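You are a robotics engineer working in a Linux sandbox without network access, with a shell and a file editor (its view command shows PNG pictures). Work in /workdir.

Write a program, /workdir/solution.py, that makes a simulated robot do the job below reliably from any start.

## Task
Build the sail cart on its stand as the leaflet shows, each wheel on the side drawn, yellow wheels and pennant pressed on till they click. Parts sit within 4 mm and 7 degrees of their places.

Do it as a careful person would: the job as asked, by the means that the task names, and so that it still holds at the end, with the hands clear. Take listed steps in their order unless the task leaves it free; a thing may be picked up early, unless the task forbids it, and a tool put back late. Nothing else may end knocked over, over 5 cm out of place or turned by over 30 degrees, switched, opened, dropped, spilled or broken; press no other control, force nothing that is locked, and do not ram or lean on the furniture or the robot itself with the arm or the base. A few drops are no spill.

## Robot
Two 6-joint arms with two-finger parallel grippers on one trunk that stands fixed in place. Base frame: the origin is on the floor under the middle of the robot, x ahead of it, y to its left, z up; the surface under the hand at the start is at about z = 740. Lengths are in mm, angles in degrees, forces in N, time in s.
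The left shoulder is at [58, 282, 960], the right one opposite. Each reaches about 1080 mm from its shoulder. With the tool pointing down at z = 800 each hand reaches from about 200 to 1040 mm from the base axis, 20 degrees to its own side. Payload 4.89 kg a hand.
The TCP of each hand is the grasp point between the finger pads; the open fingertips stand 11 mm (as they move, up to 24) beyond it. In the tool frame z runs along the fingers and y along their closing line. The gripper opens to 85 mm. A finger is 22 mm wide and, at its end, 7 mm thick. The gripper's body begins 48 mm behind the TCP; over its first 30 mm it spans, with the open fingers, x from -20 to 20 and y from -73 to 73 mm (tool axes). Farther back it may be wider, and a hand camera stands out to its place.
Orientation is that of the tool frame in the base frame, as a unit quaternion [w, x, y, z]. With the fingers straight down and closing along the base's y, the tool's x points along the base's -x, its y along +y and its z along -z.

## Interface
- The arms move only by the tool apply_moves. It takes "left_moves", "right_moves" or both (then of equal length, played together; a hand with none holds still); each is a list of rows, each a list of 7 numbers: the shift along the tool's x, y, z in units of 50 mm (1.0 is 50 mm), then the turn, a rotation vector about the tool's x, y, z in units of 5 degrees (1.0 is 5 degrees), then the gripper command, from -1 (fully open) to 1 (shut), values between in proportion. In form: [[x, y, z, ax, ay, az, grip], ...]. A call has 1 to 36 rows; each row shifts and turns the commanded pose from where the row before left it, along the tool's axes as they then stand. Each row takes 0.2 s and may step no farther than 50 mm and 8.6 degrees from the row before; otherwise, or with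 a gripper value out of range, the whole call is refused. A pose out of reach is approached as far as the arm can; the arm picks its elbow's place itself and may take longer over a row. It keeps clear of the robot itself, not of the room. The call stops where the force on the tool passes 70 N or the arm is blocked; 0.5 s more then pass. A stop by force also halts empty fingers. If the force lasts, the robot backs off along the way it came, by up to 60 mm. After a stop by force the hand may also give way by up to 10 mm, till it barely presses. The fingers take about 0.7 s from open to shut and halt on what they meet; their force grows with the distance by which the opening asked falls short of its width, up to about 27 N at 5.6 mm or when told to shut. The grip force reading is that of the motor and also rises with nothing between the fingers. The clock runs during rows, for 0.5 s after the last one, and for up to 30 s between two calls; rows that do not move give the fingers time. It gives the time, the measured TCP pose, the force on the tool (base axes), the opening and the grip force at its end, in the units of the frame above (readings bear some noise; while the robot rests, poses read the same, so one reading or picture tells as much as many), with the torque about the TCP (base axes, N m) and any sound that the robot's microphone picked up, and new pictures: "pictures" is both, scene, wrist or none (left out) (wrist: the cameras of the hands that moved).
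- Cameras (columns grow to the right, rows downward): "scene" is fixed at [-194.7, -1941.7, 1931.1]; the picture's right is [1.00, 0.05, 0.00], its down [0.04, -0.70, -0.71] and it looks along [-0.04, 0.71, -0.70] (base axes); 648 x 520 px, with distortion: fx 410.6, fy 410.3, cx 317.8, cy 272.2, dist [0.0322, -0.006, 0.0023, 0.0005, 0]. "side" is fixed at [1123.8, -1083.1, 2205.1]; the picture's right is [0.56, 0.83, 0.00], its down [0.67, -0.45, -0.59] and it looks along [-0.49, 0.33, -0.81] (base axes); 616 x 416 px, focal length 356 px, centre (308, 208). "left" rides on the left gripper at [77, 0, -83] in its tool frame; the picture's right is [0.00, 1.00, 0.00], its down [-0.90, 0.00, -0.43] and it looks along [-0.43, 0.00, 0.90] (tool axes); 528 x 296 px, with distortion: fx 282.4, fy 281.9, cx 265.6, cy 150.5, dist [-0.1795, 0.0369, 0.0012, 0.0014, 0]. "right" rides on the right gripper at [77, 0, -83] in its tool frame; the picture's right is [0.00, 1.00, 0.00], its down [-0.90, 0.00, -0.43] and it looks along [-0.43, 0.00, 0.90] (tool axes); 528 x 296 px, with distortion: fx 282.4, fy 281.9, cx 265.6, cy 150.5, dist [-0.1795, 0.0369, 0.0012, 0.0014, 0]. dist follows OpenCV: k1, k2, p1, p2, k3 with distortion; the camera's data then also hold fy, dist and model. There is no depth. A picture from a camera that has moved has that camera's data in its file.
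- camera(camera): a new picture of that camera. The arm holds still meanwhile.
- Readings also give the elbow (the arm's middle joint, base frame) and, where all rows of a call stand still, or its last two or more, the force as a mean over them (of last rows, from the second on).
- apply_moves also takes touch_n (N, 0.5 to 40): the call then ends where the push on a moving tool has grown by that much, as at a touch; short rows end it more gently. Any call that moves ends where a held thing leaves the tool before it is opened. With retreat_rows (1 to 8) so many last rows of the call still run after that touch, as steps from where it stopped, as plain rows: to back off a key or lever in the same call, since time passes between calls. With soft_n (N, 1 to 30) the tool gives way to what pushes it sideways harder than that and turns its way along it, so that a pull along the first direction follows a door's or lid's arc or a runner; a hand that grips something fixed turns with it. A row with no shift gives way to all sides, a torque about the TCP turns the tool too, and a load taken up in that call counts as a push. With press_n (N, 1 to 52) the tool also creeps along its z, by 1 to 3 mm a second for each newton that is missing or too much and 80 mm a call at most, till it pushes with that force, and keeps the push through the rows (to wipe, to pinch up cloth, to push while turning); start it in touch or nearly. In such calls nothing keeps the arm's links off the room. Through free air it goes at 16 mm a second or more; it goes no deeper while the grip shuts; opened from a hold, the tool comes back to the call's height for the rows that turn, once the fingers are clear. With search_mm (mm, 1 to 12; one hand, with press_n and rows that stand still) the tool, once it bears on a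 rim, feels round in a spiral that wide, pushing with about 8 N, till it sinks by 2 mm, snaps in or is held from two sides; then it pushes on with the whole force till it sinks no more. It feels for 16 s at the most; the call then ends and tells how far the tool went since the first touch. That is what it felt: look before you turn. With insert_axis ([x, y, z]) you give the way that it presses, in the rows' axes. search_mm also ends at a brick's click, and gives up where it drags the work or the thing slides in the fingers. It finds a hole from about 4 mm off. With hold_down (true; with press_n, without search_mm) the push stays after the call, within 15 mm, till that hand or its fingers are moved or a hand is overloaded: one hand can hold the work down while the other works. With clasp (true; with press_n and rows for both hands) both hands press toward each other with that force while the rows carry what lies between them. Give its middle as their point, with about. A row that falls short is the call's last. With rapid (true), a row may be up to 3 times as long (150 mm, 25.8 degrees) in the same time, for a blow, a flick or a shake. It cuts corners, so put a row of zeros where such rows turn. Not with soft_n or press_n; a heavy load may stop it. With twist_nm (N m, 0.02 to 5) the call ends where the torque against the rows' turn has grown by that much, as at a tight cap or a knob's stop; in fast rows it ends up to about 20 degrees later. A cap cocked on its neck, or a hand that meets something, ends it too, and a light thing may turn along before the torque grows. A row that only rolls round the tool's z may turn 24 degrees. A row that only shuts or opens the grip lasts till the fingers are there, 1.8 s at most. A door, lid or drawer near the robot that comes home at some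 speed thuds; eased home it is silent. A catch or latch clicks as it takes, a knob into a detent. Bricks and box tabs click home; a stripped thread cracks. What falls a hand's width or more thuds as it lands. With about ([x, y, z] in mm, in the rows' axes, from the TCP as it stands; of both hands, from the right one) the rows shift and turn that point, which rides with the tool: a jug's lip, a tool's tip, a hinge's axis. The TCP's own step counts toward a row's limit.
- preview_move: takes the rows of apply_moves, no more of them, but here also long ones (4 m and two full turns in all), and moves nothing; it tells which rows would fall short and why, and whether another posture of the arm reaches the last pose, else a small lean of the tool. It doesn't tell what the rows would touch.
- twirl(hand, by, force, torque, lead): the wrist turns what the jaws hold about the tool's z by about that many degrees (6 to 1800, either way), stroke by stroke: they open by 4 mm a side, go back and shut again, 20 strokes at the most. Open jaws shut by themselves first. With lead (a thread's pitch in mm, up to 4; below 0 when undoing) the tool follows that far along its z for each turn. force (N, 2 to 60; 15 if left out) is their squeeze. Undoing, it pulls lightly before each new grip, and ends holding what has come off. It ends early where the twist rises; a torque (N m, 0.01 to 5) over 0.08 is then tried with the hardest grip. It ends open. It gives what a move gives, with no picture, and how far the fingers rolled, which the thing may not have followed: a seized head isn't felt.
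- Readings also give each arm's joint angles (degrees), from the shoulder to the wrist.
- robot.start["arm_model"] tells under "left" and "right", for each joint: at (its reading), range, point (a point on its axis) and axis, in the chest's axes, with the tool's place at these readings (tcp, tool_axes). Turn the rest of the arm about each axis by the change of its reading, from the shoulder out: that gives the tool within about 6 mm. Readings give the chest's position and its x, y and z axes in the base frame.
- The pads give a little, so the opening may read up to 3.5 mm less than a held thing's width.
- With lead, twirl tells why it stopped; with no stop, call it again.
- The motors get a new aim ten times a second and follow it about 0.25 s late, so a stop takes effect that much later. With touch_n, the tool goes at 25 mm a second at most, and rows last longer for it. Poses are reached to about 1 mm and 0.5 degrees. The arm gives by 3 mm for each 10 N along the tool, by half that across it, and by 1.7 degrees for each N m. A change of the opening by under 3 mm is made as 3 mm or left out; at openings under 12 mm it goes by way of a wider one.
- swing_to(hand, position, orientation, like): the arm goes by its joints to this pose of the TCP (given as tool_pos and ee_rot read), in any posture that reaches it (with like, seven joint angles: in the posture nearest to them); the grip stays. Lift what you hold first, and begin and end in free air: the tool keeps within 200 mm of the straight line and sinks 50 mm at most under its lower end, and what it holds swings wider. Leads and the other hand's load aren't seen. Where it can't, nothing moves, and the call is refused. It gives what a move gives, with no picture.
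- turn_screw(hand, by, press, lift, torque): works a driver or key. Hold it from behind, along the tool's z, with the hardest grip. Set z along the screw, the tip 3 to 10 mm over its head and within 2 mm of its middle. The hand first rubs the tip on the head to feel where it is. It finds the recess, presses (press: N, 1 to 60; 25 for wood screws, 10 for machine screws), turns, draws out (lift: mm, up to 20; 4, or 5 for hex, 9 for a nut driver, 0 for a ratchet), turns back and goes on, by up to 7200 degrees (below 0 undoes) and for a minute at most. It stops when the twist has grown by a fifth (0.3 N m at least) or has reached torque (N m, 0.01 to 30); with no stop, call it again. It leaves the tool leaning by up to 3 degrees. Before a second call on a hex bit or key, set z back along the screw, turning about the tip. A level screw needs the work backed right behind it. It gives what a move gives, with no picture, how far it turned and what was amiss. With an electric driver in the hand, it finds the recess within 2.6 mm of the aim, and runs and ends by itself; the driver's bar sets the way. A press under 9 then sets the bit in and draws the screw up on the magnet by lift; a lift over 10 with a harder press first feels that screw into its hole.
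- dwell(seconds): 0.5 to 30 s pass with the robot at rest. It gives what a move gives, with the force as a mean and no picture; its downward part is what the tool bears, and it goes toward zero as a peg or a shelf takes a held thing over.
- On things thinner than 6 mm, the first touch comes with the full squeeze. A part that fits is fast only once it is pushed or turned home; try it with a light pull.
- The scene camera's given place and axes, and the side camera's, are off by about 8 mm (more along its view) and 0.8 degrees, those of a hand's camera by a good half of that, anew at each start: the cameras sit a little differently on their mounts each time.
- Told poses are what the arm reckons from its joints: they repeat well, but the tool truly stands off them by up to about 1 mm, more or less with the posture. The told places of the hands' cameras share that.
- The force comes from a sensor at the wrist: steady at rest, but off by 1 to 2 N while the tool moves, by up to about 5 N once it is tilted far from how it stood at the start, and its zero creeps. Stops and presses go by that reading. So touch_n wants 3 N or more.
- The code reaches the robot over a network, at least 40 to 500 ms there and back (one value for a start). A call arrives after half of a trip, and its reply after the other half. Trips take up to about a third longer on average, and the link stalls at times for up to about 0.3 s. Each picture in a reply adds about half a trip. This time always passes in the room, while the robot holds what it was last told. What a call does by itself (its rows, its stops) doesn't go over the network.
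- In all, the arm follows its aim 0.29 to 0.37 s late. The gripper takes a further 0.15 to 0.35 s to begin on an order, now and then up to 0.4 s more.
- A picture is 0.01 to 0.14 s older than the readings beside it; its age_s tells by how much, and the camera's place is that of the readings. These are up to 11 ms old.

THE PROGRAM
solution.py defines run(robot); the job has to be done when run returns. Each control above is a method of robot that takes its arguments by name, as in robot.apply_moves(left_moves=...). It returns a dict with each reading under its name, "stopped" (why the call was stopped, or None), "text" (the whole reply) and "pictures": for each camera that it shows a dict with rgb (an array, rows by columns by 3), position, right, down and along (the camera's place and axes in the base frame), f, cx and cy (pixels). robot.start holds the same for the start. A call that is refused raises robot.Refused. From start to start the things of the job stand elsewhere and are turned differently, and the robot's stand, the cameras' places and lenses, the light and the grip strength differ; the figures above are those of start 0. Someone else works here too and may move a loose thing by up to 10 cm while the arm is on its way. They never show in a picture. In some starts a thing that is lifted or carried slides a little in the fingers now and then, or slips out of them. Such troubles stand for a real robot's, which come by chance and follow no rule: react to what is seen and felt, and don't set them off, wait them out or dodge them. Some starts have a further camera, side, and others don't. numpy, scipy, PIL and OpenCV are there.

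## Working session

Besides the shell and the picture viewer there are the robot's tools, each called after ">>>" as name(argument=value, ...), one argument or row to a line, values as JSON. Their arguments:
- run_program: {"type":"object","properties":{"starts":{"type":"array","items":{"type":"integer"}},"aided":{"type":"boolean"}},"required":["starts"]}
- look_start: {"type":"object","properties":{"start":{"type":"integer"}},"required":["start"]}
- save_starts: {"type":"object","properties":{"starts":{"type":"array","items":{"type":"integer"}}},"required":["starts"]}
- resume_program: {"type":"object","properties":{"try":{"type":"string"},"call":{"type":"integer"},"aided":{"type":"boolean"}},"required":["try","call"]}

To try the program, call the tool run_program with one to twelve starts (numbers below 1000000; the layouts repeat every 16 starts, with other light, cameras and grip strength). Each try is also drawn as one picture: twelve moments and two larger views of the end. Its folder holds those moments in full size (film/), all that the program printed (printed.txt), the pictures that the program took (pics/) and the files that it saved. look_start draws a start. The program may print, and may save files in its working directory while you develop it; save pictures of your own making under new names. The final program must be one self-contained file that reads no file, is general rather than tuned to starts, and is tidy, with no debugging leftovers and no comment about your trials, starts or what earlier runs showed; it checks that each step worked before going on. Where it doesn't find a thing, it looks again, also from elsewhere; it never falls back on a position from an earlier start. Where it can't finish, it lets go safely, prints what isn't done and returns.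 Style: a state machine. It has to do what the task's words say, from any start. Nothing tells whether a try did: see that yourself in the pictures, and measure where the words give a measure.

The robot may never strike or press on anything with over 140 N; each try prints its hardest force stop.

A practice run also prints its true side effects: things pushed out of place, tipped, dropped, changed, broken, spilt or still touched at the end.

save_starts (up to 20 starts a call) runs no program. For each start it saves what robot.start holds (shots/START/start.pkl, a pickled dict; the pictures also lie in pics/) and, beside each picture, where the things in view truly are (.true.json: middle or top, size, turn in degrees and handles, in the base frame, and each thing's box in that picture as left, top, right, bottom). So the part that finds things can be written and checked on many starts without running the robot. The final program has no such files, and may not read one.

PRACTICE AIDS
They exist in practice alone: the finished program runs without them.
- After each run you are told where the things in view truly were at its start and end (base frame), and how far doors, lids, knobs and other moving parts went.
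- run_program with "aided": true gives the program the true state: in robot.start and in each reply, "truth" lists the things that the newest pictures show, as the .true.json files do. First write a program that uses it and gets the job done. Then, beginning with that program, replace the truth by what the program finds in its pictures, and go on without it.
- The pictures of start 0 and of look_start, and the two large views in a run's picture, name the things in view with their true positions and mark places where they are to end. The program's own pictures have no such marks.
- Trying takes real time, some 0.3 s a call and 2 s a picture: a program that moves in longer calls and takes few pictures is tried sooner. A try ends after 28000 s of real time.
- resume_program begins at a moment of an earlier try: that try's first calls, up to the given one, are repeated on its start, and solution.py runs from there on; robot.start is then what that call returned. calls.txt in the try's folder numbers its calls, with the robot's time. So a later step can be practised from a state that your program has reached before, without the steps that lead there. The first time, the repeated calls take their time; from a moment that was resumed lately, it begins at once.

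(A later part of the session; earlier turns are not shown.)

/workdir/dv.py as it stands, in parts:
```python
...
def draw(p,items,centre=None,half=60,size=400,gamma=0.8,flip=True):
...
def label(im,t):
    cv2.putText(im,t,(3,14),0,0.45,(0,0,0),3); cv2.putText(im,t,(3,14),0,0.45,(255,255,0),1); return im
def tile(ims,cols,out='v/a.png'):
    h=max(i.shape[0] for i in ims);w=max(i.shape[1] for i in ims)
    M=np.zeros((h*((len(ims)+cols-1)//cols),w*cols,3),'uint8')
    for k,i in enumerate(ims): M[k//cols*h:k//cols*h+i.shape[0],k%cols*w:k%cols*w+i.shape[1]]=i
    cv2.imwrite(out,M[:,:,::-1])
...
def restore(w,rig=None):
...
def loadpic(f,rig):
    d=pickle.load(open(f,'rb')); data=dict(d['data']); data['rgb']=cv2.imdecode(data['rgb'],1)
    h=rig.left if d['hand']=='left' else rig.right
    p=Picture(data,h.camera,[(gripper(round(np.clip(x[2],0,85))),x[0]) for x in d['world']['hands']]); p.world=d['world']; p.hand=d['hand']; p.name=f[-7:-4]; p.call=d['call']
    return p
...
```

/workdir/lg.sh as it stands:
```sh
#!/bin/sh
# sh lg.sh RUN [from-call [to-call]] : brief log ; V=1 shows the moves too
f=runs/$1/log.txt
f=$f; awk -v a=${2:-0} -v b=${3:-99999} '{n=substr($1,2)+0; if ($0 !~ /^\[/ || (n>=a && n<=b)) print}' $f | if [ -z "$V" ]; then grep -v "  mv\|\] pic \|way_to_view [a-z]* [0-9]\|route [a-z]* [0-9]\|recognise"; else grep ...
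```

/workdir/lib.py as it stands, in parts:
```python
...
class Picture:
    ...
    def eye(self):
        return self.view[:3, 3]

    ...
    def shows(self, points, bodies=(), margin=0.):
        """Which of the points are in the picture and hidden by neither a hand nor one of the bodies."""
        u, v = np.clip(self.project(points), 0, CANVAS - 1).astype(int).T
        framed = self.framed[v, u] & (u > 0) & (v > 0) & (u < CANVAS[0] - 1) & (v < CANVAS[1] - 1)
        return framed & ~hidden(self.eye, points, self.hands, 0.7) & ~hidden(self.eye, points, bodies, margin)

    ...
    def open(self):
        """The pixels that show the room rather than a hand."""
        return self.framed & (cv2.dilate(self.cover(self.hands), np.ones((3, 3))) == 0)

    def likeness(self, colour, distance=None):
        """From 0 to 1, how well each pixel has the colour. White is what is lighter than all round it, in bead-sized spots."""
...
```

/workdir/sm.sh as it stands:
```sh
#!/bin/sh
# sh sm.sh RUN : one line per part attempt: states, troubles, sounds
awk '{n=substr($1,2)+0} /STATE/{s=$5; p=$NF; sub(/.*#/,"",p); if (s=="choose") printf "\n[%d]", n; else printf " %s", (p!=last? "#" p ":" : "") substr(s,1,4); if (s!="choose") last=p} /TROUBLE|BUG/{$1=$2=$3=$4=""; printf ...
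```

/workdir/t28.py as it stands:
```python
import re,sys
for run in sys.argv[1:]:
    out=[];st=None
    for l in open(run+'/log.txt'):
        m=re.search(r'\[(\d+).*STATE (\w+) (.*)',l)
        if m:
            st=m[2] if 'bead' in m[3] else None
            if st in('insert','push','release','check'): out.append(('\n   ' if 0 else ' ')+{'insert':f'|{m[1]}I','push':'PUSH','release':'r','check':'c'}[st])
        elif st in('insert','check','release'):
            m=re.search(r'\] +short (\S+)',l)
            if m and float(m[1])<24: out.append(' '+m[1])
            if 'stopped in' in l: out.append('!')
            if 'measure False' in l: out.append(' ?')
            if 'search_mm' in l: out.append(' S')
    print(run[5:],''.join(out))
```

>>> run_program(
  starts=[112,113,114,115,116,117,118,119,120,121,122,123],
)

```text
start 112: the program ran to its end; ended at 1914 s after 1029 calls; force stops 0; side effects: none; picture: runs/019_start112/film.png
truly, at the start (base frame, mm): wheel axle middle [691.0, 325.0, 803.0], turned 178.0 degrees; axle bead middle [607.0, 310.0, 757.0], turned 48.0 degrees; wheel axle middle [752.0, 489.0, 797.0], turned -69.0 degrees; axle bead middle [593.0, 107.0, 757.0], turned -43.0 degrees; cart mast middle [825.0, -145.0, 840.0], turned -90.0 degrees; striped sail middle [796.0, -265.0, 811.0], turned 180.0 degrees; cart seat middle [712.0, -350.0, 774.0], turned 173.0 degrees; cart nose middle [671.0, -256.0, 764.0], turned -117.0 degrees; cart wheel middle [815.0, 271.0, 757.0], turned 93.0 degrees; cart wheel middle [641.0, 431.0, 757.0], turned -169.0 degrees; mast pennant middle [570.0, -236.0, 756.0], turned -94.0 degrees; cart chassis middle [725.0, 45.0, 793.0], turned -90.0 degrees
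truly, at the end (base frame, mm): wheel axle middle [723.0, -15.0, 780.0], turned -90.0 degrees; wheel axle middle [724.0, 105.0, 780.0], turned 90.0 degrees; axle bead middle [760.0, 105.0, 780.0], turned -90.0 degrees; cart mast middle [726.0, 26.0, 878.0], turned -90.0 degrees; striped sail middle [726.0, 28.0, 897.0], turned -90.0 degrees; cart seat middle [726.0, 98.0, 813.0], turned -90.0 degrees; cart nose middle [726.0, -32.0, 803.0], turned -90.0 degrees; cart wheel middle [772.0, -15.0, 780.0], turned 90.0 degrees; cart wheel middle [773.0, 105.0, 780.0], turned 90.0 degrees; mast pennant middle [726.0, 14.0, 968.0], turned -90.0 degrees
carry: the axle left the fingers
carry: the axle left the fingers
carry: the bead left the fingers
carry: the bead left the fingers
carry: the yellow wheel left the fingers
carry: the yellow wheel left the fingers
carry: the seat left the fingers
carry: the nose left the fingers
carry: the pennant left the fingers

start 113: the program ran to its end; ended at 2169 s after 982 calls; force stops 0; side effects: none; picture: runs/019_start113/film.png
truly, at the start (base frame, mm): wheel axle middle [568.0, 512.0, 803.0], turned 111.0 degrees; axle bead middle [497.0, 335.0, 757.0], turned -156.0 degrees; wheel axle middle [739.0, 128.0, 803.0], turned 50.0 degrees; axle bead middle [460.0, 316.0, 757.0], turned 155.0 degrees; cart mast middle [725.0, -95.0, 840.0], turned -90.0 degrees; striped sail middle [696.0, -215.0, 811.0], turned 180.0 degrees; cart seat middle [506.0, -68.0, 774.0], turned 16.0 degrees; cart nose middle [552.0, -228.0, 764.0], turned 12.0 degrees; cart wheel middle [782.0, 465.0, 757.0], turned -88.0 degrees; cart wheel middle [490.0, 255.0, 757.0], turned 63.0 degrees; mast pennant middle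 [491.0, -166.0, 756.0], turned 51.0 degrees; cart chassis middle [625.0, 95.0, 793.0], turned -90.0 degrees; sail cart board middle [625.0, 95.0, 766.0], turned -90.0 degrees
truly, at the end (base frame, mm): wheel axle middle [624.0, 155.0, 780.0], turned -90.0 degrees; axle bead middle [660.0, 36.0, 780.0], turned -90.0 degrees; wheel axle middle [623.0, 36.0, 780.0], turned 90.0 degrees; axle bead middle [660.0, 155.0, 780.0], turned 90.0 degrees; cart mast middle [626.0, 77.0, 878.0], turned -90.0 degrees; striped sail middle [626.0, 78.0, 897.0], turned -90.0 degrees; cart seat middle [626.0, 148.0, 813.0], turned -90.0 degrees; cart nose middle [626.0, 18.0, 803.0], turned -90.0 degrees; cart wheel middle [673.0, 155.0, 780.0], turned 90.0 degrees; cart wheel middle [672.0, 36.0, 780.0], turned 90.0 degrees; mast pennant middle [626.0, 65.0, 968.0], turned -90.0 degrees
carry: the bead left the fingers
pick: the left hand fell short
carry: the yellow wheel left the fingers
carry: the yellow wheel left the fingers
carry: the yellow wheel left the fingers
carry: the yellow wheel left the fingers
carry: the seat left the fingers
carry: the pennant left the fingers

start 114: the program ran to its end; ended at 1357 s after 712 calls; force stops 0; side effects: none; picture: runs/019_start114/film.png
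truly, at the start (base frame, mm): wheel axle middle [780.0, 286.0, 803.0], turned 49.0 degrees; axle bead middle [951.0, 406.0, 746.0], turned 89.0 degrees; wheel axle middle [582.0, 230.0, 797.0], turned -124.0 degrees; axle bead middle [900.0, 284.0, 757.0], turned -22.0 degrees; cart mast middle [875.0, -145.0, 840.0], turned -90.0 degrees; striped sail middle [846.0, -265.0, 811.0], turned -180.0 degrees; cart seat middle [614.0, -372.0, 774.0], turned 56.0 degrees; cart nose middle [626.0, -251.0, 764.0], turned -33.0 degrees; cart wheel middle [654.0, 396.0, 757.0], turned 168.0 degrees; cart wheel middle [599.0, 118.0, 756.0], turned 153.0 degrees; mast pennant middle [795.0, -183.0, 756.0], turned 23.0 degrees; cart chassis middle [775.0, 45.0, 793.0], turned -90.0 degrees; sail cart board middle [775.0, 45.0, 766.0], turned -90.0 degrees
truly, at the end (base frame, mm): wheel axle middle [773.0, -13.0, 781.0], turned 89.0 degrees; axle bead middle [951.0, 406.0, 746.0], turned 89.0 degrees; wheel axle middle [773.0, 107.0, 781.0], turned -92.0 degrees; cart mast middle [875.0, -145.0, 840.0], turned -90.0 degrees; striped sail middle [846.0, -265.0, 811.0], turned -180.0 degrees; cart seat middle [614.0, -372.0, 774.0], turned 56.0 degrees; cart nose middle [626.0, -251.0, 764.0], turned -33.0 degrees; cart wheel middle [654.0, 396.0, 757.0], turned 168.0 degrees; cart wheel middle [714.0, 223.0, 757.0], turned 152.0 degrees; mast pennant middle [795.0, -183.0, 756.0], turned 23.0 degrees
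carry: the axle left the fingers
set_down: the yellow wheel left the fingers
carry: the axle left the fingers
carry: the bead left the fingers
Not done: bead, yellow wheel, yellow wheel, seat, nose, mast, sail, pennant

start 115: the program ran to its end; ended at 2118 s after 1068 calls; force stops 0; side effects: none; picture: runs/019_start115/film.png
truly, at the start (base frame, mm): wheel axle middle [481.0, 374.0, 797.0], turned -32.0 degrees; axle bead middle [655.0, 261.0, 757.0], turned 84.0 degrees; wheel axle middle [522.0, -11.0, 803.0], turned -18.0 degrees; axle bead middle [861.0, 326.0, 746.0], turned 0.0 degrees; cart mast middle [775.0, -95.0, 840.0], turned -90.0 degrees; striped sail middle [746.0, -215.0, 811.0], turned 180.0 degrees; cart seat middle [767.0, -36.0, 774.0], turned -31.0 degrees; cart nose middle [666.0, -148.0, 764.0], turned -173.0 degrees; cart wheel middle [779.0, 242.0, 757.0], turned 147.0 degrees; cart wheel middle [767.0, 89.0, 757.0], turned -35.0 degrees; mast pennant middle [659.0, -270.0, 756.0], turned 45.0 degrees; cart chassis middle [675.0, 95.0, 793.0], turned -90.0 degrees; sail cart board middle [675.0, 95.0, 766.0], turned -90.0 degrees
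truly, at the end (base frame, mm): wheel axle middle [673.0, 154.0, 780.0], turned -89.0 degrees; axle bead middle [710.0, 35.0, 780.0], turned 91.0 degrees; wheel axle middle [674.0, 34.0, 780.0], turned 91.0 degrees; axle bead middle [709.0, 155.0, 780.0], turned 91.0 degrees; cart mast middle [675.0, 76.0, 878.0], turned -89.0 degrees; striped sail middle [676.0, 77.0, 897.0], turned -89.0 degrees; cart seat middle [674.0, 147.0, 813.0], turned -89.0 degrees; cart nose middle [675.0, 17.0, 803.0], turned -90.0 degrees; cart wheel middle [723.0, 35.0, 780.0], turned -89.0 degrees; cart wheel middle [721.0, 155.0, 780.0], turned -89.0 degrees; mast pennant middle [675.0, 64.0, 968.0], turned -89.0 degrees
carry: the axle left the fingers
carry: the axle left the fingers
carry: the bead left the fingers
carry: the bead left the fingers
carry: the yellow wheel left the fingers
carry: the yellow wheel left the fingers
carry: the mast left the fingers
carry: the pennant left the fingers

start 116: the program ran to its end; ended at 2072 s after 1054 calls; force stops 0; side effects: none; picture: runs/019_start116/film.png
truly, at the start (base frame, mm): wheel axle middle [765.0, 349.0, 803.0], turned 53.0 degrees; axle bead middle [770.0, 418.0, 757.0], turned 18.0 degrees; wheel axle middle [489.0, 78.0, 803.0], turned 99.0 degrees; axle bead middle [485.0, 292.0, 757.0], turned 104.0 degrees; cart mast middle [725.0, -95.0, 840.0], turned -90.0 degrees; striped sail middle [696.0, -215.0, 811.0], turned 180.0 degrees; cart seat middle [737.0, -35.0, 774.0], turned -139.0 degrees; cart nose middle [632.0, -216.0, 764.0], turned 92.0 degrees; cart wheel middle [661.0, 222.0, 757.0], turned -86.0 degrees; cart wheel middle [754.0, 98.0, 757.0], turned 120.0 degrees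; mast pennant middle [759.0, -242.0, 756.0], turned 98.0 degrees; cart chassis middle [625.0, 95.0, 793.0], turned -90.0 degrees; sail cart board middle [625.0, 95.0, 766.0], turned -90.0 degrees
truly, at the end (base frame, mm): wheel axle middle [625.0, 154.0, 780.0], turned 89.0 degrees; wheel axle middle [623.0, 34.0, 780.0], turned 89.0 degrees; axle bead middle [660.0, 154.0, 780.0], turned 89.0 degrees; cart mast middle [625.0, 76.0, 878.0], turned 179.0 degrees; striped sail middle [625.0, 77.0, 897.0], turned -91.0 degrees; cart seat middle [626.0, 147.0, 813.0], turned -90.0 degrees; cart nose middle [624.0, 17.0, 803.0], turned -91.0 degrees; cart wheel middle [672.0, 34.0, 780.0], turned -91.0 degrees; cart wheel middle [673.0, 154.0, 780.0], turned 89.0 degrees; mast pennant middle [625.0, 63.0, 968.0], turned -90.0 degrees
carry: the axle left the fingers
carry: the bead left the fingers
carry: the yellow wheel left the fingers
carry: the seat left the fingers
hand_over: the hands have no room for the hand-over
carry: the mast left the fingers
pick: the fingers met something on the way to the mast
carry: the pennant left the fingers

start 117: the program ran to its end; ended at 2229 s after 1232 calls; force stops 0; side effects: none; picture: runs/019_start117/film.png
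truly, at the start (base frame, mm): wheel axle middle [532.0, 322.0, 797.0], turned -117.0 degrees; axle bead middle [888.0, 275.0, 757.0], turned 99.0 degrees; wheel axle middle [772.0, 237.0, 803.0], turned 123.0 degrees; axle bead middle [690.0, 218.0, 757.0], turned 64.0 degrees; cart mast middle [825.0, -145.0, 840.0], turned -90.0 degrees; striped sail middle [796.0, -265.0, 811.0], turned 180.0 degrees; cart seat middle [559.0, 21.0, 774.0], turned -34.0 degrees; cart nose middle [844.0, -265.0, 764.0], turned 88.0 degrees; cart wheel middle [831.0, 29.0, 757.0], turned -173.0 degrees; cart wheel middle [863.0, 407.0, 757.0], turned 73.0 degrees; mast pennant middle [606.0, -310.0, 756.0], turned -34.0 degrees; cart chassis middle [725.0, 45.0, 793.0], turned -90.0 degrees; sail cart board middle [725.0, 45.0, 766.0], turned -90.0 degrees
truly, at the end (base frame, mm): wheel axle middle [724.0, 106.0, 780.0], turned 89.0 degrees; axle bead middle [760.0, 106.0, 780.0], turned 89.0 degrees; wheel axle middle [723.0, -14.0, 780.0], turned 89.0 degrees; cart mast middle [725.0, 28.0, 878.0], turned -91.0 degrees; striped sail middle [725.0, 30.0, 897.0], turned -91.0 degrees; cart seat middle [726.0, 99.0, 813.0], turned -90.0 degrees; cart nose middle [724.0, -31.0, 803.0], turned -91.0 degrees; cart wheel middle [772.0, -14.0, 780.0], turned -91.0 degrees; cart wheel middle [773.0, 106.0, 780.0], turned -91.0 degrees; mast pennant middle [725.0, 16.0, 968.0], turned -91.0 degrees
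truly, parts that move: brown mailer front wall turns from 90 (shut) to 0 (open) degrees: 0 at the start, 0 to 0 on the way, 0 at the end
carry: the axle left the fingers
carry: the axle left the fingers
carry: the left hand fell short
hand_over: the hands have no room for the hand-over
carry: the left hand fell short
carry: the bead left the fingers
carry: the seat left the fingers
carry: the seat left the fingers
carry: the nose left the fingers
carry: the mast left the fingers
carry: the sail left the fingers
carry: the sail left the fingers

start 118: the program ran to its end; ended at 1981 s after 950 calls; force stops 0; side effects: none; picture: runs/019_start118/film.png
truly, at the start (base frame, mm): wheel axle middle [596.0, 480.0, 803.0], turned -91.0 degrees; axle bead middle [804.0, 429.0, 757.0], turned 141.0 degrees; wheel axle middle [723.0, 256.0, 803.0], turned -156.0 degrees; axle bead middle [691.0, 425.0, 757.0], turned 148.0 degrees; cart mast middle [825.0, -95.0, 840.0], turned -90.0 degrees; striped sail middle [796.0, -215.0, 811.0], turned 180.0 degrees; cart seat middle [747.0, -104.0, 774.0], turned 151.0 degrees; cart nose middle [597.0, -229.0, 764.0], turned -53.0 degrees; cart wheel middle [882.0, 410.0, 757.0], turned -45.0 degrees; cart wheel middle [563.0, 159.0, 757.0], turned -166.0 degrees; mast pennant middle [852.0, -162.0, 756.0], turned -9.0 degrees; cart chassis middle [725.0, 95.0, 793.0], turned -90.0 degrees; sail cart board middle [725.0, 95.0, 766.0], turned -90.0 degrees; windmill kit board middle [795.0, -195.0, 640.0], turned -90.0 degrees
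truly, at the end (base frame, mm): wheel axle middle [724.0, 156.0, 780.0], turned -90.0 degrees; axle bead middle [760.0, 155.0, 780.0], turned -90.0 degrees; wheel axle middle [722.0, 36.0, 780.0], turned 90.0 degrees; axle bead middle [759.0, 36.0, 780.0], turned 90.0 degrees; cart mast middle [725.0, 78.0, 878.0], turned -90.0 degrees; striped sail middle [725.0, 79.0, 897.0], turned -90.0 degrees; cart seat middle [725.0, 149.0, 813.0], turned -90.0 degrees; cart nose middle [724.0, 19.0, 803.0], turned -90.0 degrees; cart wheel middle [773.0, 155.0, 780.0], turned -90.0 degrees; cart wheel middle [771.0, 35.0, 780.0], turned 90.0 degrees; mast pennant middle [725.0, 65.0, 968.0], turned -90.0 degrees
truly, parts that move: brown mailer front wall turns from 90 (shut) to 0 (open) degrees: 0 at the start, 0 to 0 on the way, 0 at the end
set_down: the yellow wheel left the fingers
carry: the bead left the fingers
carry: the yellow wheel left the fingers
carry: the yellow wheel left the fingers
carry: the mast left the fingers
carry: the pennant left the fingers

start 119: the program ran to its end; ended at 1949 s after 893 calls; force stops 0; side effects: none; picture: runs/019_start119/film.png
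truly, at the start (base frame, mm): wheel axle middle [763.0, 116.0, 803.0], turned 35.0 degrees; axle bead middle [734.0, 444.0, 746.0], turned -149.0 degrees; wheel axle middle [548.0, 8.0, 803.0], turned 38.0 degrees; axle bead middle [595.0, 250.0, 757.0], turned -79.0 degrees; cart mast middle [775.0, -195.0, 840.0], turned -90.0 degrees; striped sail middle [746.0, -315.0, 811.0], turned 180.0 degrees; cart seat middle [512.0, -351.0, 774.0], turned -17.0 degrees; cart nose middle [563.0, -263.0, 765.0], turned -29.0 degrees; cart wheel middle [607.0, 372.0, 757.0], turned -105.0 degrees; cart wheel middle [531.0, 334.0, 757.0], turned 14.0 degrees; mast pennant middle [672.0, -277.0, 756.0], turned 41.0 degrees; cart chassis middle [675.0, -5.0, 793.0], turned -90.0 degrees; sail cart board middle [675.0, -5.0, 766.0], turned -90.0 degrees
truly, at the end (base frame, mm): wheel axle middle [673.0, -65.0, 780.0], turned -90.0 degrees; wheel axle middle [674.0, 55.0, 780.0], turned 90.0 degrees; axle bead middle [711.0, 55.0, 780.0], turned 90.0 degrees; cart mast middle [675.0, -23.0, 878.0], turned -91.0 degrees; striped sail middle [676.0, -22.0, 897.0], turned -90.0 degrees; cart seat middle [675.0, 48.0, 813.0], turned -91.0 degrees; cart nose middle [675.0, -82.0, 803.0], turned -90.0 degrees; cart wheel middle [722.0, -66.0, 780.0], turned -90.0 degrees; cart wheel middle [723.0, 55.0, 780.0], turned 90.0 degrees; mast pennant middle [675.0, -36.0, 968.0], turned -91.0 degrees
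carry: the axle left the fingers
carry: the axle left the fingers
carry: the bead left the fingers
carry: the yellow wheel left the fingers
carry: the mast left the fingers

start 120: the program ran to its end; ended at 1897 s after 1101 calls; force stops 0; side effects: none; picture: runs/019_start120/film.png
truly, at the start (base frame, mm): wheel axle middle [531.0, 265.0, 803.0], turned -46.0 degrees; axle bead middle [612.0, 270.0, 757.0], turned 128.0 degrees; wheel axle middle [642.0, 328.0, 803.0], turned -19.0 degrees; axle bead middle [694.0, 108.0, 757.0], turned -64.0 degrees; cart mast middle [775.0, -195.0, 840.0], turned -90.0 degrees; striped sail middle [746.0, -315.0, 811.0], turned 180.0 degrees; cart seat middle [793.0, -63.0, 774.0], turned -91.0 degrees; cart nose middle [812.0, -289.0, 764.0], turned 64.0 degrees; cart wheel middle [751.0, 11.0, 757.0], turned 25.0 degrees; cart wheel middle [754.0, 411.0, 757.0], turned -35.0 degrees; mast pennant middle [786.0, -375.0, 756.0], turned -28.0 degrees; cart chassis middle [675.0, -5.0, 793.0], turned -90.0 degrees; sail cart board middle [675.0, -5.0, 766.0], turned -90.0 degrees
truly, at the end (base frame, mm): wheel axle middle [674.0, 54.0, 780.0], turned -90.0 degrees; wheel axle middle [672.0, -66.0, 780.0], turned -90.0 degrees; cart mast middle [775.0, -195.0, 840.0], turned -90.0 degrees; striped sail middle [746.0, -315.0, 811.0], turned 180.0 degrees; cart seat middle [675.0, 47.0, 813.0], turned -90.0 degrees; cart nose middle [1021.0, -203.0, 751.0], turned 179.0 degrees; cart wheel middle [721.0, -66.0, 780.0], turned 90.0 degrees; cart wheel middle [723.0, 54.0, 780.0], turned 90.0 degrees; mast pennant middle [786.0, -375.0, 756.0], turned -28.0 degrees
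carry: the axle left the fingers
carry: the axle left the fingers
carry: the bead left the fingers
carry: the bead left the fingers
carry: the yellow wheel left the fingers
carry: the seat left the fingers
carry: the nose left the fingers
Not done: nose, mast, sail, pennant

start 121: the program ran to its end; ended at 1875 s after 997 calls; force stops 0; side effects: none; picture: runs/019_start121/film.png
truly, at the start (base frame, mm): wheel axle middle [531.0, 134.0, 797.0], turned -87.0 degrees; axle bead middle [869.0, 167.0, 757.0], turned -94.0 degrees; wheel axle middle [614.0, -9.0, 803.0], turned 37.0 degrees; axle bead middle [836.0, 231.0, 757.0], turned -179.0 degrees; cart mast middle [825.0, -95.0, 840.0], turned -90.0 degrees; striped sail middle [796.0, -215.0, 811.0], turned 180.0 degrees; cart seat middle [829.0, 105.0, 774.0], turned 93.0 degrees; cart nose middle [671.0, -201.0, 765.0], turned -152.0 degrees; cart wheel middle [653.0, 480.0, 757.0], turned 45.0 degrees; cart wheel middle [755.0, 291.0, 757.0], turned 157.0 degrees; mast pennant middle [867.0, -244.0, 756.0], turned 91.0 degrees; cart chassis middle [725.0, 95.0, 793.0], turned -90.0 degrees; sail cart board middle [725.0, 95.0, 766.0], turned -90.0 degrees
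truly, at the end (base frame, mm): wheel axle middle [723.0, 156.0, 780.0], turned 90.0 degrees; axle bead middle [759.0, 155.0, 780.0], turned -90.0 degrees; wheel axle middle [723.0, 36.0, 780.0], turned 90.0 degrees; axle bead middle [760.0, 36.0, 780.0], turned -90.0 degrees; cart mast middle [725.0, 77.0, 878.0], turned -90.0 degrees; striped sail middle [725.0, 79.0, 897.0], turned -90.0 degrees; cart seat middle [725.0, 149.0, 813.0], turned -90.0 degrees; cart nose middle [725.0, 18.0, 803.0], turned -90.0 degrees; cart wheel middle [772.0, 155.0, 780.0], turned -90.0 degrees; cart wheel middle [772.0, 35.0, 780.0], turned 90.0 degrees; mast pennant middle [725.0, 65.0, 968.0], turned -90.0 degrees
carry: the axle left the fingers
carry: the bead left the fingers
carry: the yellow wheel left the fingers
carry: the yellow wheel left the fingers
carry: the sail left the fingers
carry: the pennant left the fingers

start 122: the program ran to its end; ended at 1671 s after 801 calls; force stops 0; side effects: none; picture: runs/019_start122/film.png
truly, at the start (base frame, mm): wheel axle middle [764.0, 517.0, 803.0], turned 76.0 degrees; axle bead middle [766.0, 399.0, 757.0], turned -59.0 degrees; wheel axle middle [879.0, 477.0, 803.0], turned 70.0 degrees; axle bead middle [839.0, 383.0, 757.0], turned -168.0 degrees; cart mast middle [875.0, -45.0, 840.0], turned -90.0 degrees; striped sail middle [846.0, -165.0, 811.0], turned 180.0 degrees; cart seat middle [655.0, -19.0, 774.0], turned -100.0 degrees; cart nose middle [650.0, -157.0, 764.0], turned -99.0 degrees; cart wheel middle [822.0, 312.0, 757.0], turned 157.0 degrees; cart wheel middle [845.0, 170.0, 757.0], turned -109.0 degrees; mast pennant middle [660.0, -211.0, 756.0], turned 18.0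 degrees
truly, at the end (base frame, mm): wheel axle middle [773.0, 85.0, 781.0], turned 90.0 degrees; axle bead middle [809.0, 84.0, 781.0], turned -96.0 degrees; wheel axle middle [773.0, 205.0, 781.0], turned -92.0 degrees; axle bead middle [765.0, 221.0, 757.0], turned -83.0 degrees; cart mast middle [875.0, -45.0, 840.0], turned -90.0 degrees; striped sail middle [846.0, -165.0, 811.0], turned 180.0 degrees; cart seat middle [655.0, -19.0, 774.0], turned -100.0 degrees; cart nose middle [650.0, -157.0, 764.0], turned -99.0 degrees; cart wheel middle [822.0, 312.0, 757.0], turned 157.0 degrees; cart wheel middle [705.0, 315.0, 757.0], turned -108.0 degrees; mast pennant middle [660.0, -211.0, 756.0], turned 18.0 degrees
carry: the axle left the fingers
carry: the axle left the fingers
carry: the bead left the fingers
carry: the bead left the fingers
pick: the bead is not between the fingers
Not done: bead, yellow wheel, yellow wheel, seat, nose, mast, sail, pennant

start 123: the program ran to its end; ended at 1687 s after 916 calls; force stops 0; side effects: none; picture: runs/019_start123/film.png
truly, at the start (base frame, mm): wheel axle middle [685.0, 330.0, 803.0], turned 16.0 degrees; axle bead middle [699.0, 249.0, 757.0], turned 3.0 degrees; wheel axle middle [592.0, 61.0, 803.0], turned 115.0 degrees; axle bead middle [591.0, 207.0, 757.0], turned 171.0 degrees; cart mast middle [825.0, -195.0, 840.0], turned -90.0 degrees; striped sail middle [796.0, -315.0, 811.0], turned 180.0 degrees; cart seat middle [592.0, -37.0, 774.0], turned 29.0 degrees; cart nose middle [567.0, -375.0, 764.0], turned -143.0 degrees; cart wheel middle [884.0, 328.0, 757.0], turned 132.0 degrees; cart wheel middle [842.0, -122.0, 757.0], turned 166.0 degrees; mast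 pennant middle [700.0, -340.0, 756.0], turned -136.0 degrees; cart chassis middle [725.0, -5.0, 793.0], turned -90.0 degrees; sail cart board middle [725.0, -5.0, 766.0], turned -90.0 degrees
truly, at the end (base frame, mm): wheel axle middle [724.0, -66.0, 780.0], turned 90.0 degrees; wheel axle middle [723.0, 55.0, 780.0], turned -90.0 degrees; cart mast middle [726.0, -23.0, 878.0], turned -90.0 degrees; striped sail middle [726.0, -22.0, 897.0], turned -90.0 degrees; cart seat middle [725.0, 47.0, 813.0], turned -90.0 degrees; cart nose middle [726.0, -82.0, 803.0], turned -90.0 degrees; cart wheel middle [772.0, 55.0, 780.0], turned -90.0 degrees; cart wheel middle [773.0, -65.0, 780.0], turned -90.0 degrees; mast pennant middle [725.0, -36.0, 968.0], turned -90.0 degrees
carry: the axle left the fingers
carry: the yellow wheel left the fingers
carry: the mast left the fingers
carry: the sail left the fingers
carry: the pennant left the fingers
```

```bash
cd /workdir; sh sm.sh 019_start114; echo; sh sm.sh 019_start120 | tail -6; echo;  sh sm.sh 019_start122 | tail -12; python3 t28.py runs/019_start*
```

```text
 #None:surv
[61] #3:sear
[231] #0:insp plan pick carr hand carr <269 the axle left the fingers> reco
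[269] sear
[282] insp plan pick carr alig inse rele chec
[326] #4:insp plan pick set_ <343 the yellow wheel left the fingers> reco
[344] sear
[357] #1:insp plan pick carr hand carr <393 the axle left the fingers> reco
[393] sear
[408] insp plan pick carr alig inse rele chec
[447] #2:insp plan pick carr <466 the bead left the fingers> reco
[466] sear
[479] insp plan pick carr hand carr alig inse rele chec
[546] #3:sear give fini ww1173]

[727] #6:insp plan pick carr <748 the seat left the fingers> reco
[748] sear
[762] insp plan pick carr hand carr alig inse rele chec
[823] #7:insp plan pick carr (thud) <842 the nose left the fingers> reco
[842] sear
[969] sear give fini ww1676]

[213] sear
[228] insp plan pick carr alig inse rele chec
[271] #2:insp plan pick carr <290 the bead left the fingers> reco
[290] sear
[303] insp plan pick carr hand carr alig inse rele chec
[369] #5:insp plan pick set_
[392] #3:insp plan pick carr <411 the bead left the fingers> reco
[411] sear
[424] insp plan pick <440 the bead is not between the fingers> reco
[441] insp
[449] sear
[630] sear give fini ww1295]
019_start112  |346I 23.5 16.3 -0.4 r c -0.3 |425I 23.7 16.4 5.7 r c 5.4 5.3 PUSH c -0.4
019_start113  |257I 23.6 16.9 -0.1 r c -0.3 |317I 23.7 16.9 0.6 r c 1.0
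019_start114  |521I 23.6 15.9 0.4 r c 0.2
019_start115  |380I 23.6 16.7 8.9 r c 8.7 PUSH c -0.3 |521I 23.7 16.7 -0.5 r c -0.1
019_start116  |283I 23.7 16.1 -0.6 r c -0.3 |335I 23.8 16.2 9.4 r c 9.3 PUSH c 0.3
019_start117  |455I 23.2! 20.5! 19.2 11.3 r c 10.6 10.7 PUSH c -0.4 |545I 23.7 16.8 8.5 r c 7.2 7.1 PUSH c -0.4
019_start118  |268I 23.6 16.7 -0.6 r c 0.1 |372I 23.2 16.9 10.9 r c 10.7 10.5 PUSH c -0.3
019_start119  |284I 16.5 10.0 r c 9.1 9.2 PUSH c 0.2 |419I 23.5 16.6 11.1 r c 11.0 10.8 PUSH c 1.3
019_start120  |341I 23.6 16.5 11.5 r c 12.1 PUSH c 1.6 |493I 23.5 16.9 10.6 r c 10.3 PUSH c 0.4
019_start121  |266I 23.3 16.7 10.4 r c 9.8 PUSH c 0.1 |391I 23.5 16.9 8.4 r c 8.3 8.4 PUSH c 0.7
019_start122  |346I 23.6 16.3 -0.7 r c -0.3
019_start123  |288I 23.2 17.1 -0.9 r c 0.4 |359I 23.8 16.3 5.8 r c 5.0 5.1 PUSH c 0.9
```

```bash
cd /workdir; V=1 W=150 sh lg.sh 019_start114 40 231 | grep -v " mv \|moved" | awk '/\] pic /{printf " p%s", $3; next} {print ""; printf "%s", $0}' | head -120
```

```text
 p13 p14 p15 p16 p17 p18 p19
[61] recognise axle 0.84 [779.3 286. 751.2] z[ 0. -0.01 1. ] x[ 1. -0.05 -0. ] (5.4s)
[61] recognise axle 0.80 [601.6 228.8 749.4] z[-0.4 -0. 0.92] x[0.92 0.05 0.4 ] (10.5s)
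[61] recognise yellow wheel 0.90 [601.7 117.3 749.4] z[-0.37 -0.01 0.93] x[ 0.93 -0.07 0.37] (6.8s)
[61] recognise yellow wheel 0.94 [653.2 395.9 750.6] z[ 0. -0.01 1. ] x[ 1. -0.07 -0.01] (2.0s)
[61] recognise seat 0.87 [ 616.4 -371.2 759.4] z[-0. 0. 1.] x[ 0.55 0.84 -0. ] (4.6s)
[61] recognise nose 0.90 [ 617.7 -246.5 759.3] z[0.02 0.02 1. ] x[ 0.84 -0.53 -0. ] (5.7s)
[61] recognise pennant 0.84 [ 779.3 -179.4 758.3] z[ 0.39 -0.92 0. ] x[ 0.91 0.39 -0.17] (13.3s)
[61] recognise bead 0.85 [899.4 284.5 751. ] z[-0. -0.01 1. ] x[1. 0. 0.] (1.4s)
[61] recognise bead 0.58 [953.5 399.4 746.9] z[0. 1. 0.] x[ 0. -0. 1.] (2.4s)
[61] recognise bead 0.11 [ 735.7 -596.6 751.5] z[ 1. -0. -0.] x[ 0. -0. 1.] (1.2s)
[61] recognise bead 0.18 [974.5 152.7 756.9] z[ 0. -0. -1.] x[ 0.32 -0.95 0. ] (1.5s)
[61] recognise bead 0.09 [549.9 278.9 739.6] z[-0. -0. 1.] x[ 1. -0. 0.] (0.6s)
[61] STATE choose None
[61] STATE search bead#3 p20 p21 p22 p23 p24 p25 p26 p27
[90] recognise bead 0.54 [950.5 400.5 757.9] z[0.07 1. 0. ] x[ 0. -0. 1.] (1.7s)
[90] recognise bead 0.16 [ 760.4 -595.9 752.1] z[-0.9 0.43 0. ] x[ 0. -0. 1.] (0.7s)
[90] recognise bead 0.35 [1022. 38.9 776.4] z[ 0.14 -0.34 0.93] x[-0.08 0.93 0.36] (1.8s)
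[90] recognise bead 0.24 [979. 160.9 752.7] z[0.98 0.18 0.01] x[-0.01 -0. 1. ] (1.3s)
[90] recognise bead 0.54 [950.5 400.5 757.9] z[0.07 1. 0. ] x[ 0. -0. 1.] (1.3s) p28 p29
[96] relocate bead 0.32 [950.8 397.6 757.5] z[0.01 1. 0. ] x[ 0. -0. 1.] (0.6s)
[96] recognise bead 0.38 [946.3 409.1 747.1] z[ 0.94 -0.34 -0.03] x[0.05 0.04 1. ] (1.1s)
[96] recognise bead 0.15 [ 760.3 -596.6 752. ] z[-0.85 0.53 -0. ] x[-0. 0. 1.] (0.2s)
[96] recognise bead 0.39 [1024.9 35.6 771.9] z[ 0.03 -0.2 0.98] x[0. 0.98 0.2 ] (0.4s)
[98] TEXT the left forearm leant on something, up to 8 N p30
[101] TEXT the left forearm leant on something, up to 10 N p31
[102] relocate bead 0.41 [1024.5 34.1 771.6] z[-0.01 -0.09 1. ] x[0.02 1. 0.09] (0.2s)
[102] recognise bead 0.22 [1013.5 50.7 751.2] z[-0.44 -0.9 0. ] x[-0. 0. 1.] (0.2s)
[102] recognise bead 0.20 [991.6 166.4 750.4] z[-1. -0.04 0. ] x[ 0. -0. 1.] (0.7s) p32 p33 p34 p35 p36 p37 p38 p39 p40
[133] recognise bead 0.52 [945.7 408.1 752.8] z[ 1. -0.07 0.02] x[-0.02 -0. 1. ] (0.8s)
[133] recognise bead 0.15 [ 596.4 -376. 749.2] z[1. 0.07 0. ] x[-0. 0. 1.] (0.2s)
[133] recognise bead 0.21 [562.4 157.9 744. ] z[0.74 0.67 0. ] x[-0. -0. 1.] (0.2s)
[133] recognise bead 0.41 [560. 351. 745.4] z[-1. -0.03 0.02] x[0.02 0. 1. ] (0.6s)
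[133] recognise bead 0.04 [992.7 117.7 739.6] z[0. 0. 1.] x[ 1. -0. -0.] (0.1s)
[133] recognise bead 0.22 [ 543.6 -315.3 746.5] z[-0.7 -0.72 -0.01] x[-0.01 -0.01 1. ] (0.2s)
[133] recognise bead 0.12 [ 573.5 -281.9 754.5] z[-0.23 0.97 -0. ] x[0. 0. 1.] (0.8s)
[133] recognise bead 0.36 [ 550.6 -430.2 747. ] z[ 1. -0.03 -0.02] x[ 0.02 -0. 1. ] (0.6s)
[133] recognise bead 0.42 [957.9 401.6 752.4] z[-0.99 -0.16 -0.01] x[-0.01 -0. 1. ] (0.8s)
[133] recognise bead 0.06 [ 601.3 -386.6 750.5] z[-0.95 0.32 -0. ] x[-0. 0. 1.] (0.2s)
[133] recognise bead 0.21 [571.3 166. 744. ] z[-0.74 -0.67 -0. ] x[-0. -0. 1.] (0.2s)
[133] recognise bead 0.40 [559.9 350.7 745.3] z[-1. -0.03 0.02] x[0.02 0. 1. ] (0.5s) p41 p42
[139] relocate bead 0.14 [551.8 352.4 745.5] z[-1. -0.04 0.02] x[0.02 0.01 1. ] (0.3s)
[139] recognise bead 0.00 None (0.3s)
[139] recognise bead 0.04 [992.7 117.7 739.6] z[0. 0. 1.] x[ 1. -0. -0.] (0.3s)
[139] recognise bead 0.23 [ 544.8 -315.9 745.9] z[-0.71 -0.71 -0.01] x[-0.01 -0.01 1. ] (0.4s)
[139] recognise bead 0.10 [ 567.8 -277.7 755.3] z[0.85 0.53 0. ] x[-0. -0. 1.] (0.6s)
[139] recognise bead 0.36 [ 550.7 -430.1 747.1] z[ 1. -0.02 -0.02] x[ 0.02 -0. 1. ] (1.1s) p43 p44
[147] relocate bead 0.17 [ 549. -431.4 747.3] z[ 1. 0.02 -0.02] x[ 0.02 -0. 1. ] (0.2s)
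[147] recognise bead 0.08 [ 566.6 -426.3 743. ] z[-0. -0. 1.] x[ 1. -0.02 0. ] (0.3s) p45 p46 p47 p48 p49 p50 p51 p52
[175] recognise bead 0.38 [1038.8 80.2 741.4] z[ 0.01 -0. 1. ] x[ 1. -0.07 -0.01] (0.5s)
[175] recognise bead 0.04 [1322.5 454.4 739.7] z[0. 0. 1.] x[ 1. -0. -0.] (0.2s)
[175] recognise bead 0.53 [ 576.1 -366.3 743.8] z[0.44 0.5 0.75] x[-0.64 -0.4 0.65] (2.1s)
[175] recognise bead 0.04 [1445.2 800. 739.9] z[0. 0. 1.] x[ 1. -0. -0.] (0.4s)
[175] recognise bead 0.04 [1368.2 503.3 739.6] z[0. 0. 1.] x[ 1. -0. -0.] (0.3s)
[175] recognise bead 0.47 [1426.3 677.1 747. ] z[-0.86 -0.5 -0. ] x[-0. -0. 1.] (1.2s)
[175] recognise bead 0.12 [963.3 386.7 751.3] z[-1. 0.03 0. ] x[ 0. -0. 1.] (2.1s)
[175] recognise bead 0.52 [ 578.4 -428.6 758.4] z[ 0.95 0.12 -0.28] x[0.28 0.07 0.96] (0.9s)
[175] recognise bead 0.37 [1038.2 78.9 753.4] z[-0. 0.01 -1. ] x[ 0.22 -0.98 -0.01] (0.8s) p53 p54
[181] relocate bead 0.13 [1046.1 76. 753.5] z[ 0. 0.02 -1. ] x[ 0.38 -0.92 -0.02] (0.2s)
[181] recognise bead 0.28 [1064.6 74.4 746.1] z[ 0.94 -0.34 0. ] x[-0. -0. 1.] (0.4s)
[181] recognise bead 0.04 [1352. 506.2 739.8] z[0. 0. 1.] x[ 1. -0. -0.] (0.1s)
[181] recognise bead 0.52 [ 582.2 -360.9 753.7] z[-0.42 -0.61 -0.67] x[-0.45 -0.5 0.74] (0.5s) p55 p56
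[189] relocate bead 0.10 [ 573.5 -363.3 755.4] z[-0.19 -0.61 -0.77] x[-0.39 -0.67 0.63] (0.3s)
[189] recognise bead 0.12 [ 600.8 -370.6 751.4] z[ 0.73 -0.68 -0. ] x[ 0. -0. 1.] (0.3s)
[189] recognise bead 0.04 [1445.2 800. 739.9] z[0. 0. 1.] x[ 1. -0. -0.] (0.1s)
[189] recognise bead 0.04 [1368.2 503.3 739.6] z[0. 0. 1.] x[ 1. -0. -0.] (0.1s)
[189] recognise bead 0.47 [1426.3 677.1 747. ] z[-0.86 -0.5 -0. ] x[-0. -0. 1.] (0.3s)
[191] way_to_view left None (0.0s)
[191] way_to_view left None (0.0s)
[191] recognise bead 0.12 [963.5 385.1 750.9] z[-0.97 0.23 -0. ] x[-0. 0. 1.] (0.5s)
[191] recognise bead 0.50 [ 578.2 -429. 758.2] z[ 0.95 0.12 -0.28] x[0.28 0.07 0.96] (0.4s) p57 p58
[197] relocate bead 0.09 [ 578. -429.8 760.5] z[ 0.94 0.2 -0.29] x[0.28 0.09 0.96] (0.3s)
[197] recognise bead 0.04 [ 616.1 -418.9 750.4] z[-0.13 -0.99 -0. ] x[-0. -0. 1.] (0.3s) p59 p60 p61 p62 p63 p64 p65 p66
[223] recognise bead 0.51 [953.1 408.7 746.4] z[-0.25 -0.96 0.14] x[0.12 0.12 0.99] (3.0s)
[223] recognise bead 0.04 [581.3 339.5 750.6] z[0. 0. 1.] x[ 1. -0. -0.] (0.6s)
[223] recognise bead 0.15 [581.2 198.7 746.7] z[-0.92 -0.38 -0. ] x[-0. -0. 1.] (0.6s)
[223] recognise bead 0.14 [563.9 338.8 747.4] z[ 0.64 -0.77 0. ] x[-0. 0. 1.] (0.8s)
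[223] recognise bead 0.09 [634.2 -20.9 763.2] z[ 0.47 -0.88 0. ] x[-0. 0. 1.] (0.9s)
[223] recognise bead 0.04 [589.4 117.4 740. ] z[0. 0. 1.] x[ 1. -0. -0.] (0.3s)
[223] recognise bead 0.25 [1010.5 -23.1 747. ] z[-0.85 -0.52 0. ] x[0. 0. 1.] (0.1s)
[223] recognise bead 0.17 [637.4 29. 759.5] z[-0.83 -0.56 0.01] x[0. 0. 1.] (0.4s)
[223] recognise bead 0.52 [952.1 412.1 746.5] z[ 0.12 -0.99 -0. ] x[-0. -0. 1.] (0.8s)
[223] recognise bead 0.04 [581.9 338.7 750.6] z[0. 0. 1.] x[ 1. -0. -0.] (0.2s)
[223] recognise bead 0.15 [581.2 198.7 746.7] z[-0.92 -0.38 -0. ] x[-0. -0. 1.] (0.2s)
[223] recognise bead 0.14 [563.9 338.8 747.4] z[ 0.64 -0.77 0. ] x[-0. 0. 1.] (0.3s)
[223] recognise bead 0.09 [638.3 -29.8 763.6] z[-0.3 0.95 -0. ] x[-0. 0. 1.] (0.3s)
[223] recognise bead 0.04 [592.1 113.6 739.7] z[0. 0. 1.] x[ 1. -0. -0.] (0.2s)
[223] recognise bead 0.38 [1023.7 -42.1 739.7] z[-0. -0. 1.] x[ 1. -0. 0.] (0.4s) p67 p68
[231] relocate bead 0.26 [1017.6 -49.3 738.3] z[ 0. -0.01 1. ] x[ 1. -0.01 -0. ] (0.3s)
[231] recognise bead 0.21 [1009.3 -29. 748.7] z[ 0.17 -0.99 -0.01] x[ 0. -0.01 1. ] (0.3s)
[231] recognise bead 0.13 [640.9 27.1 753.4] z[ 0. -0. 1.] x[ 1. 0.03 -0. ] (0.3s)
[231] STATE choose bead#3
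[231] STATE inspect axle#0
```

```bash
cd /workdir; cat t24.py; cat > t30.py <<'E'
from dv import *
import sys
run=sys.argv[1]; c=np.array(eval(sys.argv[2]),float); ims=[]
for f in sorted(glob.glob(f'runs/{run}/p*.pkl'))[int(sys.argv[3]):int(sys.argv[4])]:
    rig=restore(pickle.load(open(f,'rb'))['world']); p=loadpic(f,rig)
    if p.shows(c[None])[0]:
        a=draw(p,[],c,30,150,1.0); rgb=p.rgb; p.rgb=np.dstack([p.likeness('white')*255]*3); b=draw(p,[],c,30,150,1.0)
        ims.append(label(np.hstack([a,b]),f'{p.name} eye {p.eye.round()}'))
print(len(ims)); tile(ims[:20],4)
E
python3 t30.py 019_start114 "(951,406,746)" 12 70
```

```text
from dv import *
import sys
run=sys.argv[1]; c=np.array(eval(sys.argv[2]),float); half=int(sys.argv[3]); ims=[]
for k in map(int,sys.argv[4:]):
    f=f'runs/{run}/p{k:03d}.pkl'; rig=restore(pickle.load(open(f,'rb'))['world']); p=loadpic(f,rig)
    ims.append(label(draw(p,[],c,half,300,1.0),f'{k} eye {p.eye.round()}'))
    m=p.likeness('white',norm(c-p.eye)); p.rgb=np.dstack([m*255]*3)
    ims.append(draw(p,[],c,half,300,1.0))
tile(ims,4)
15
```

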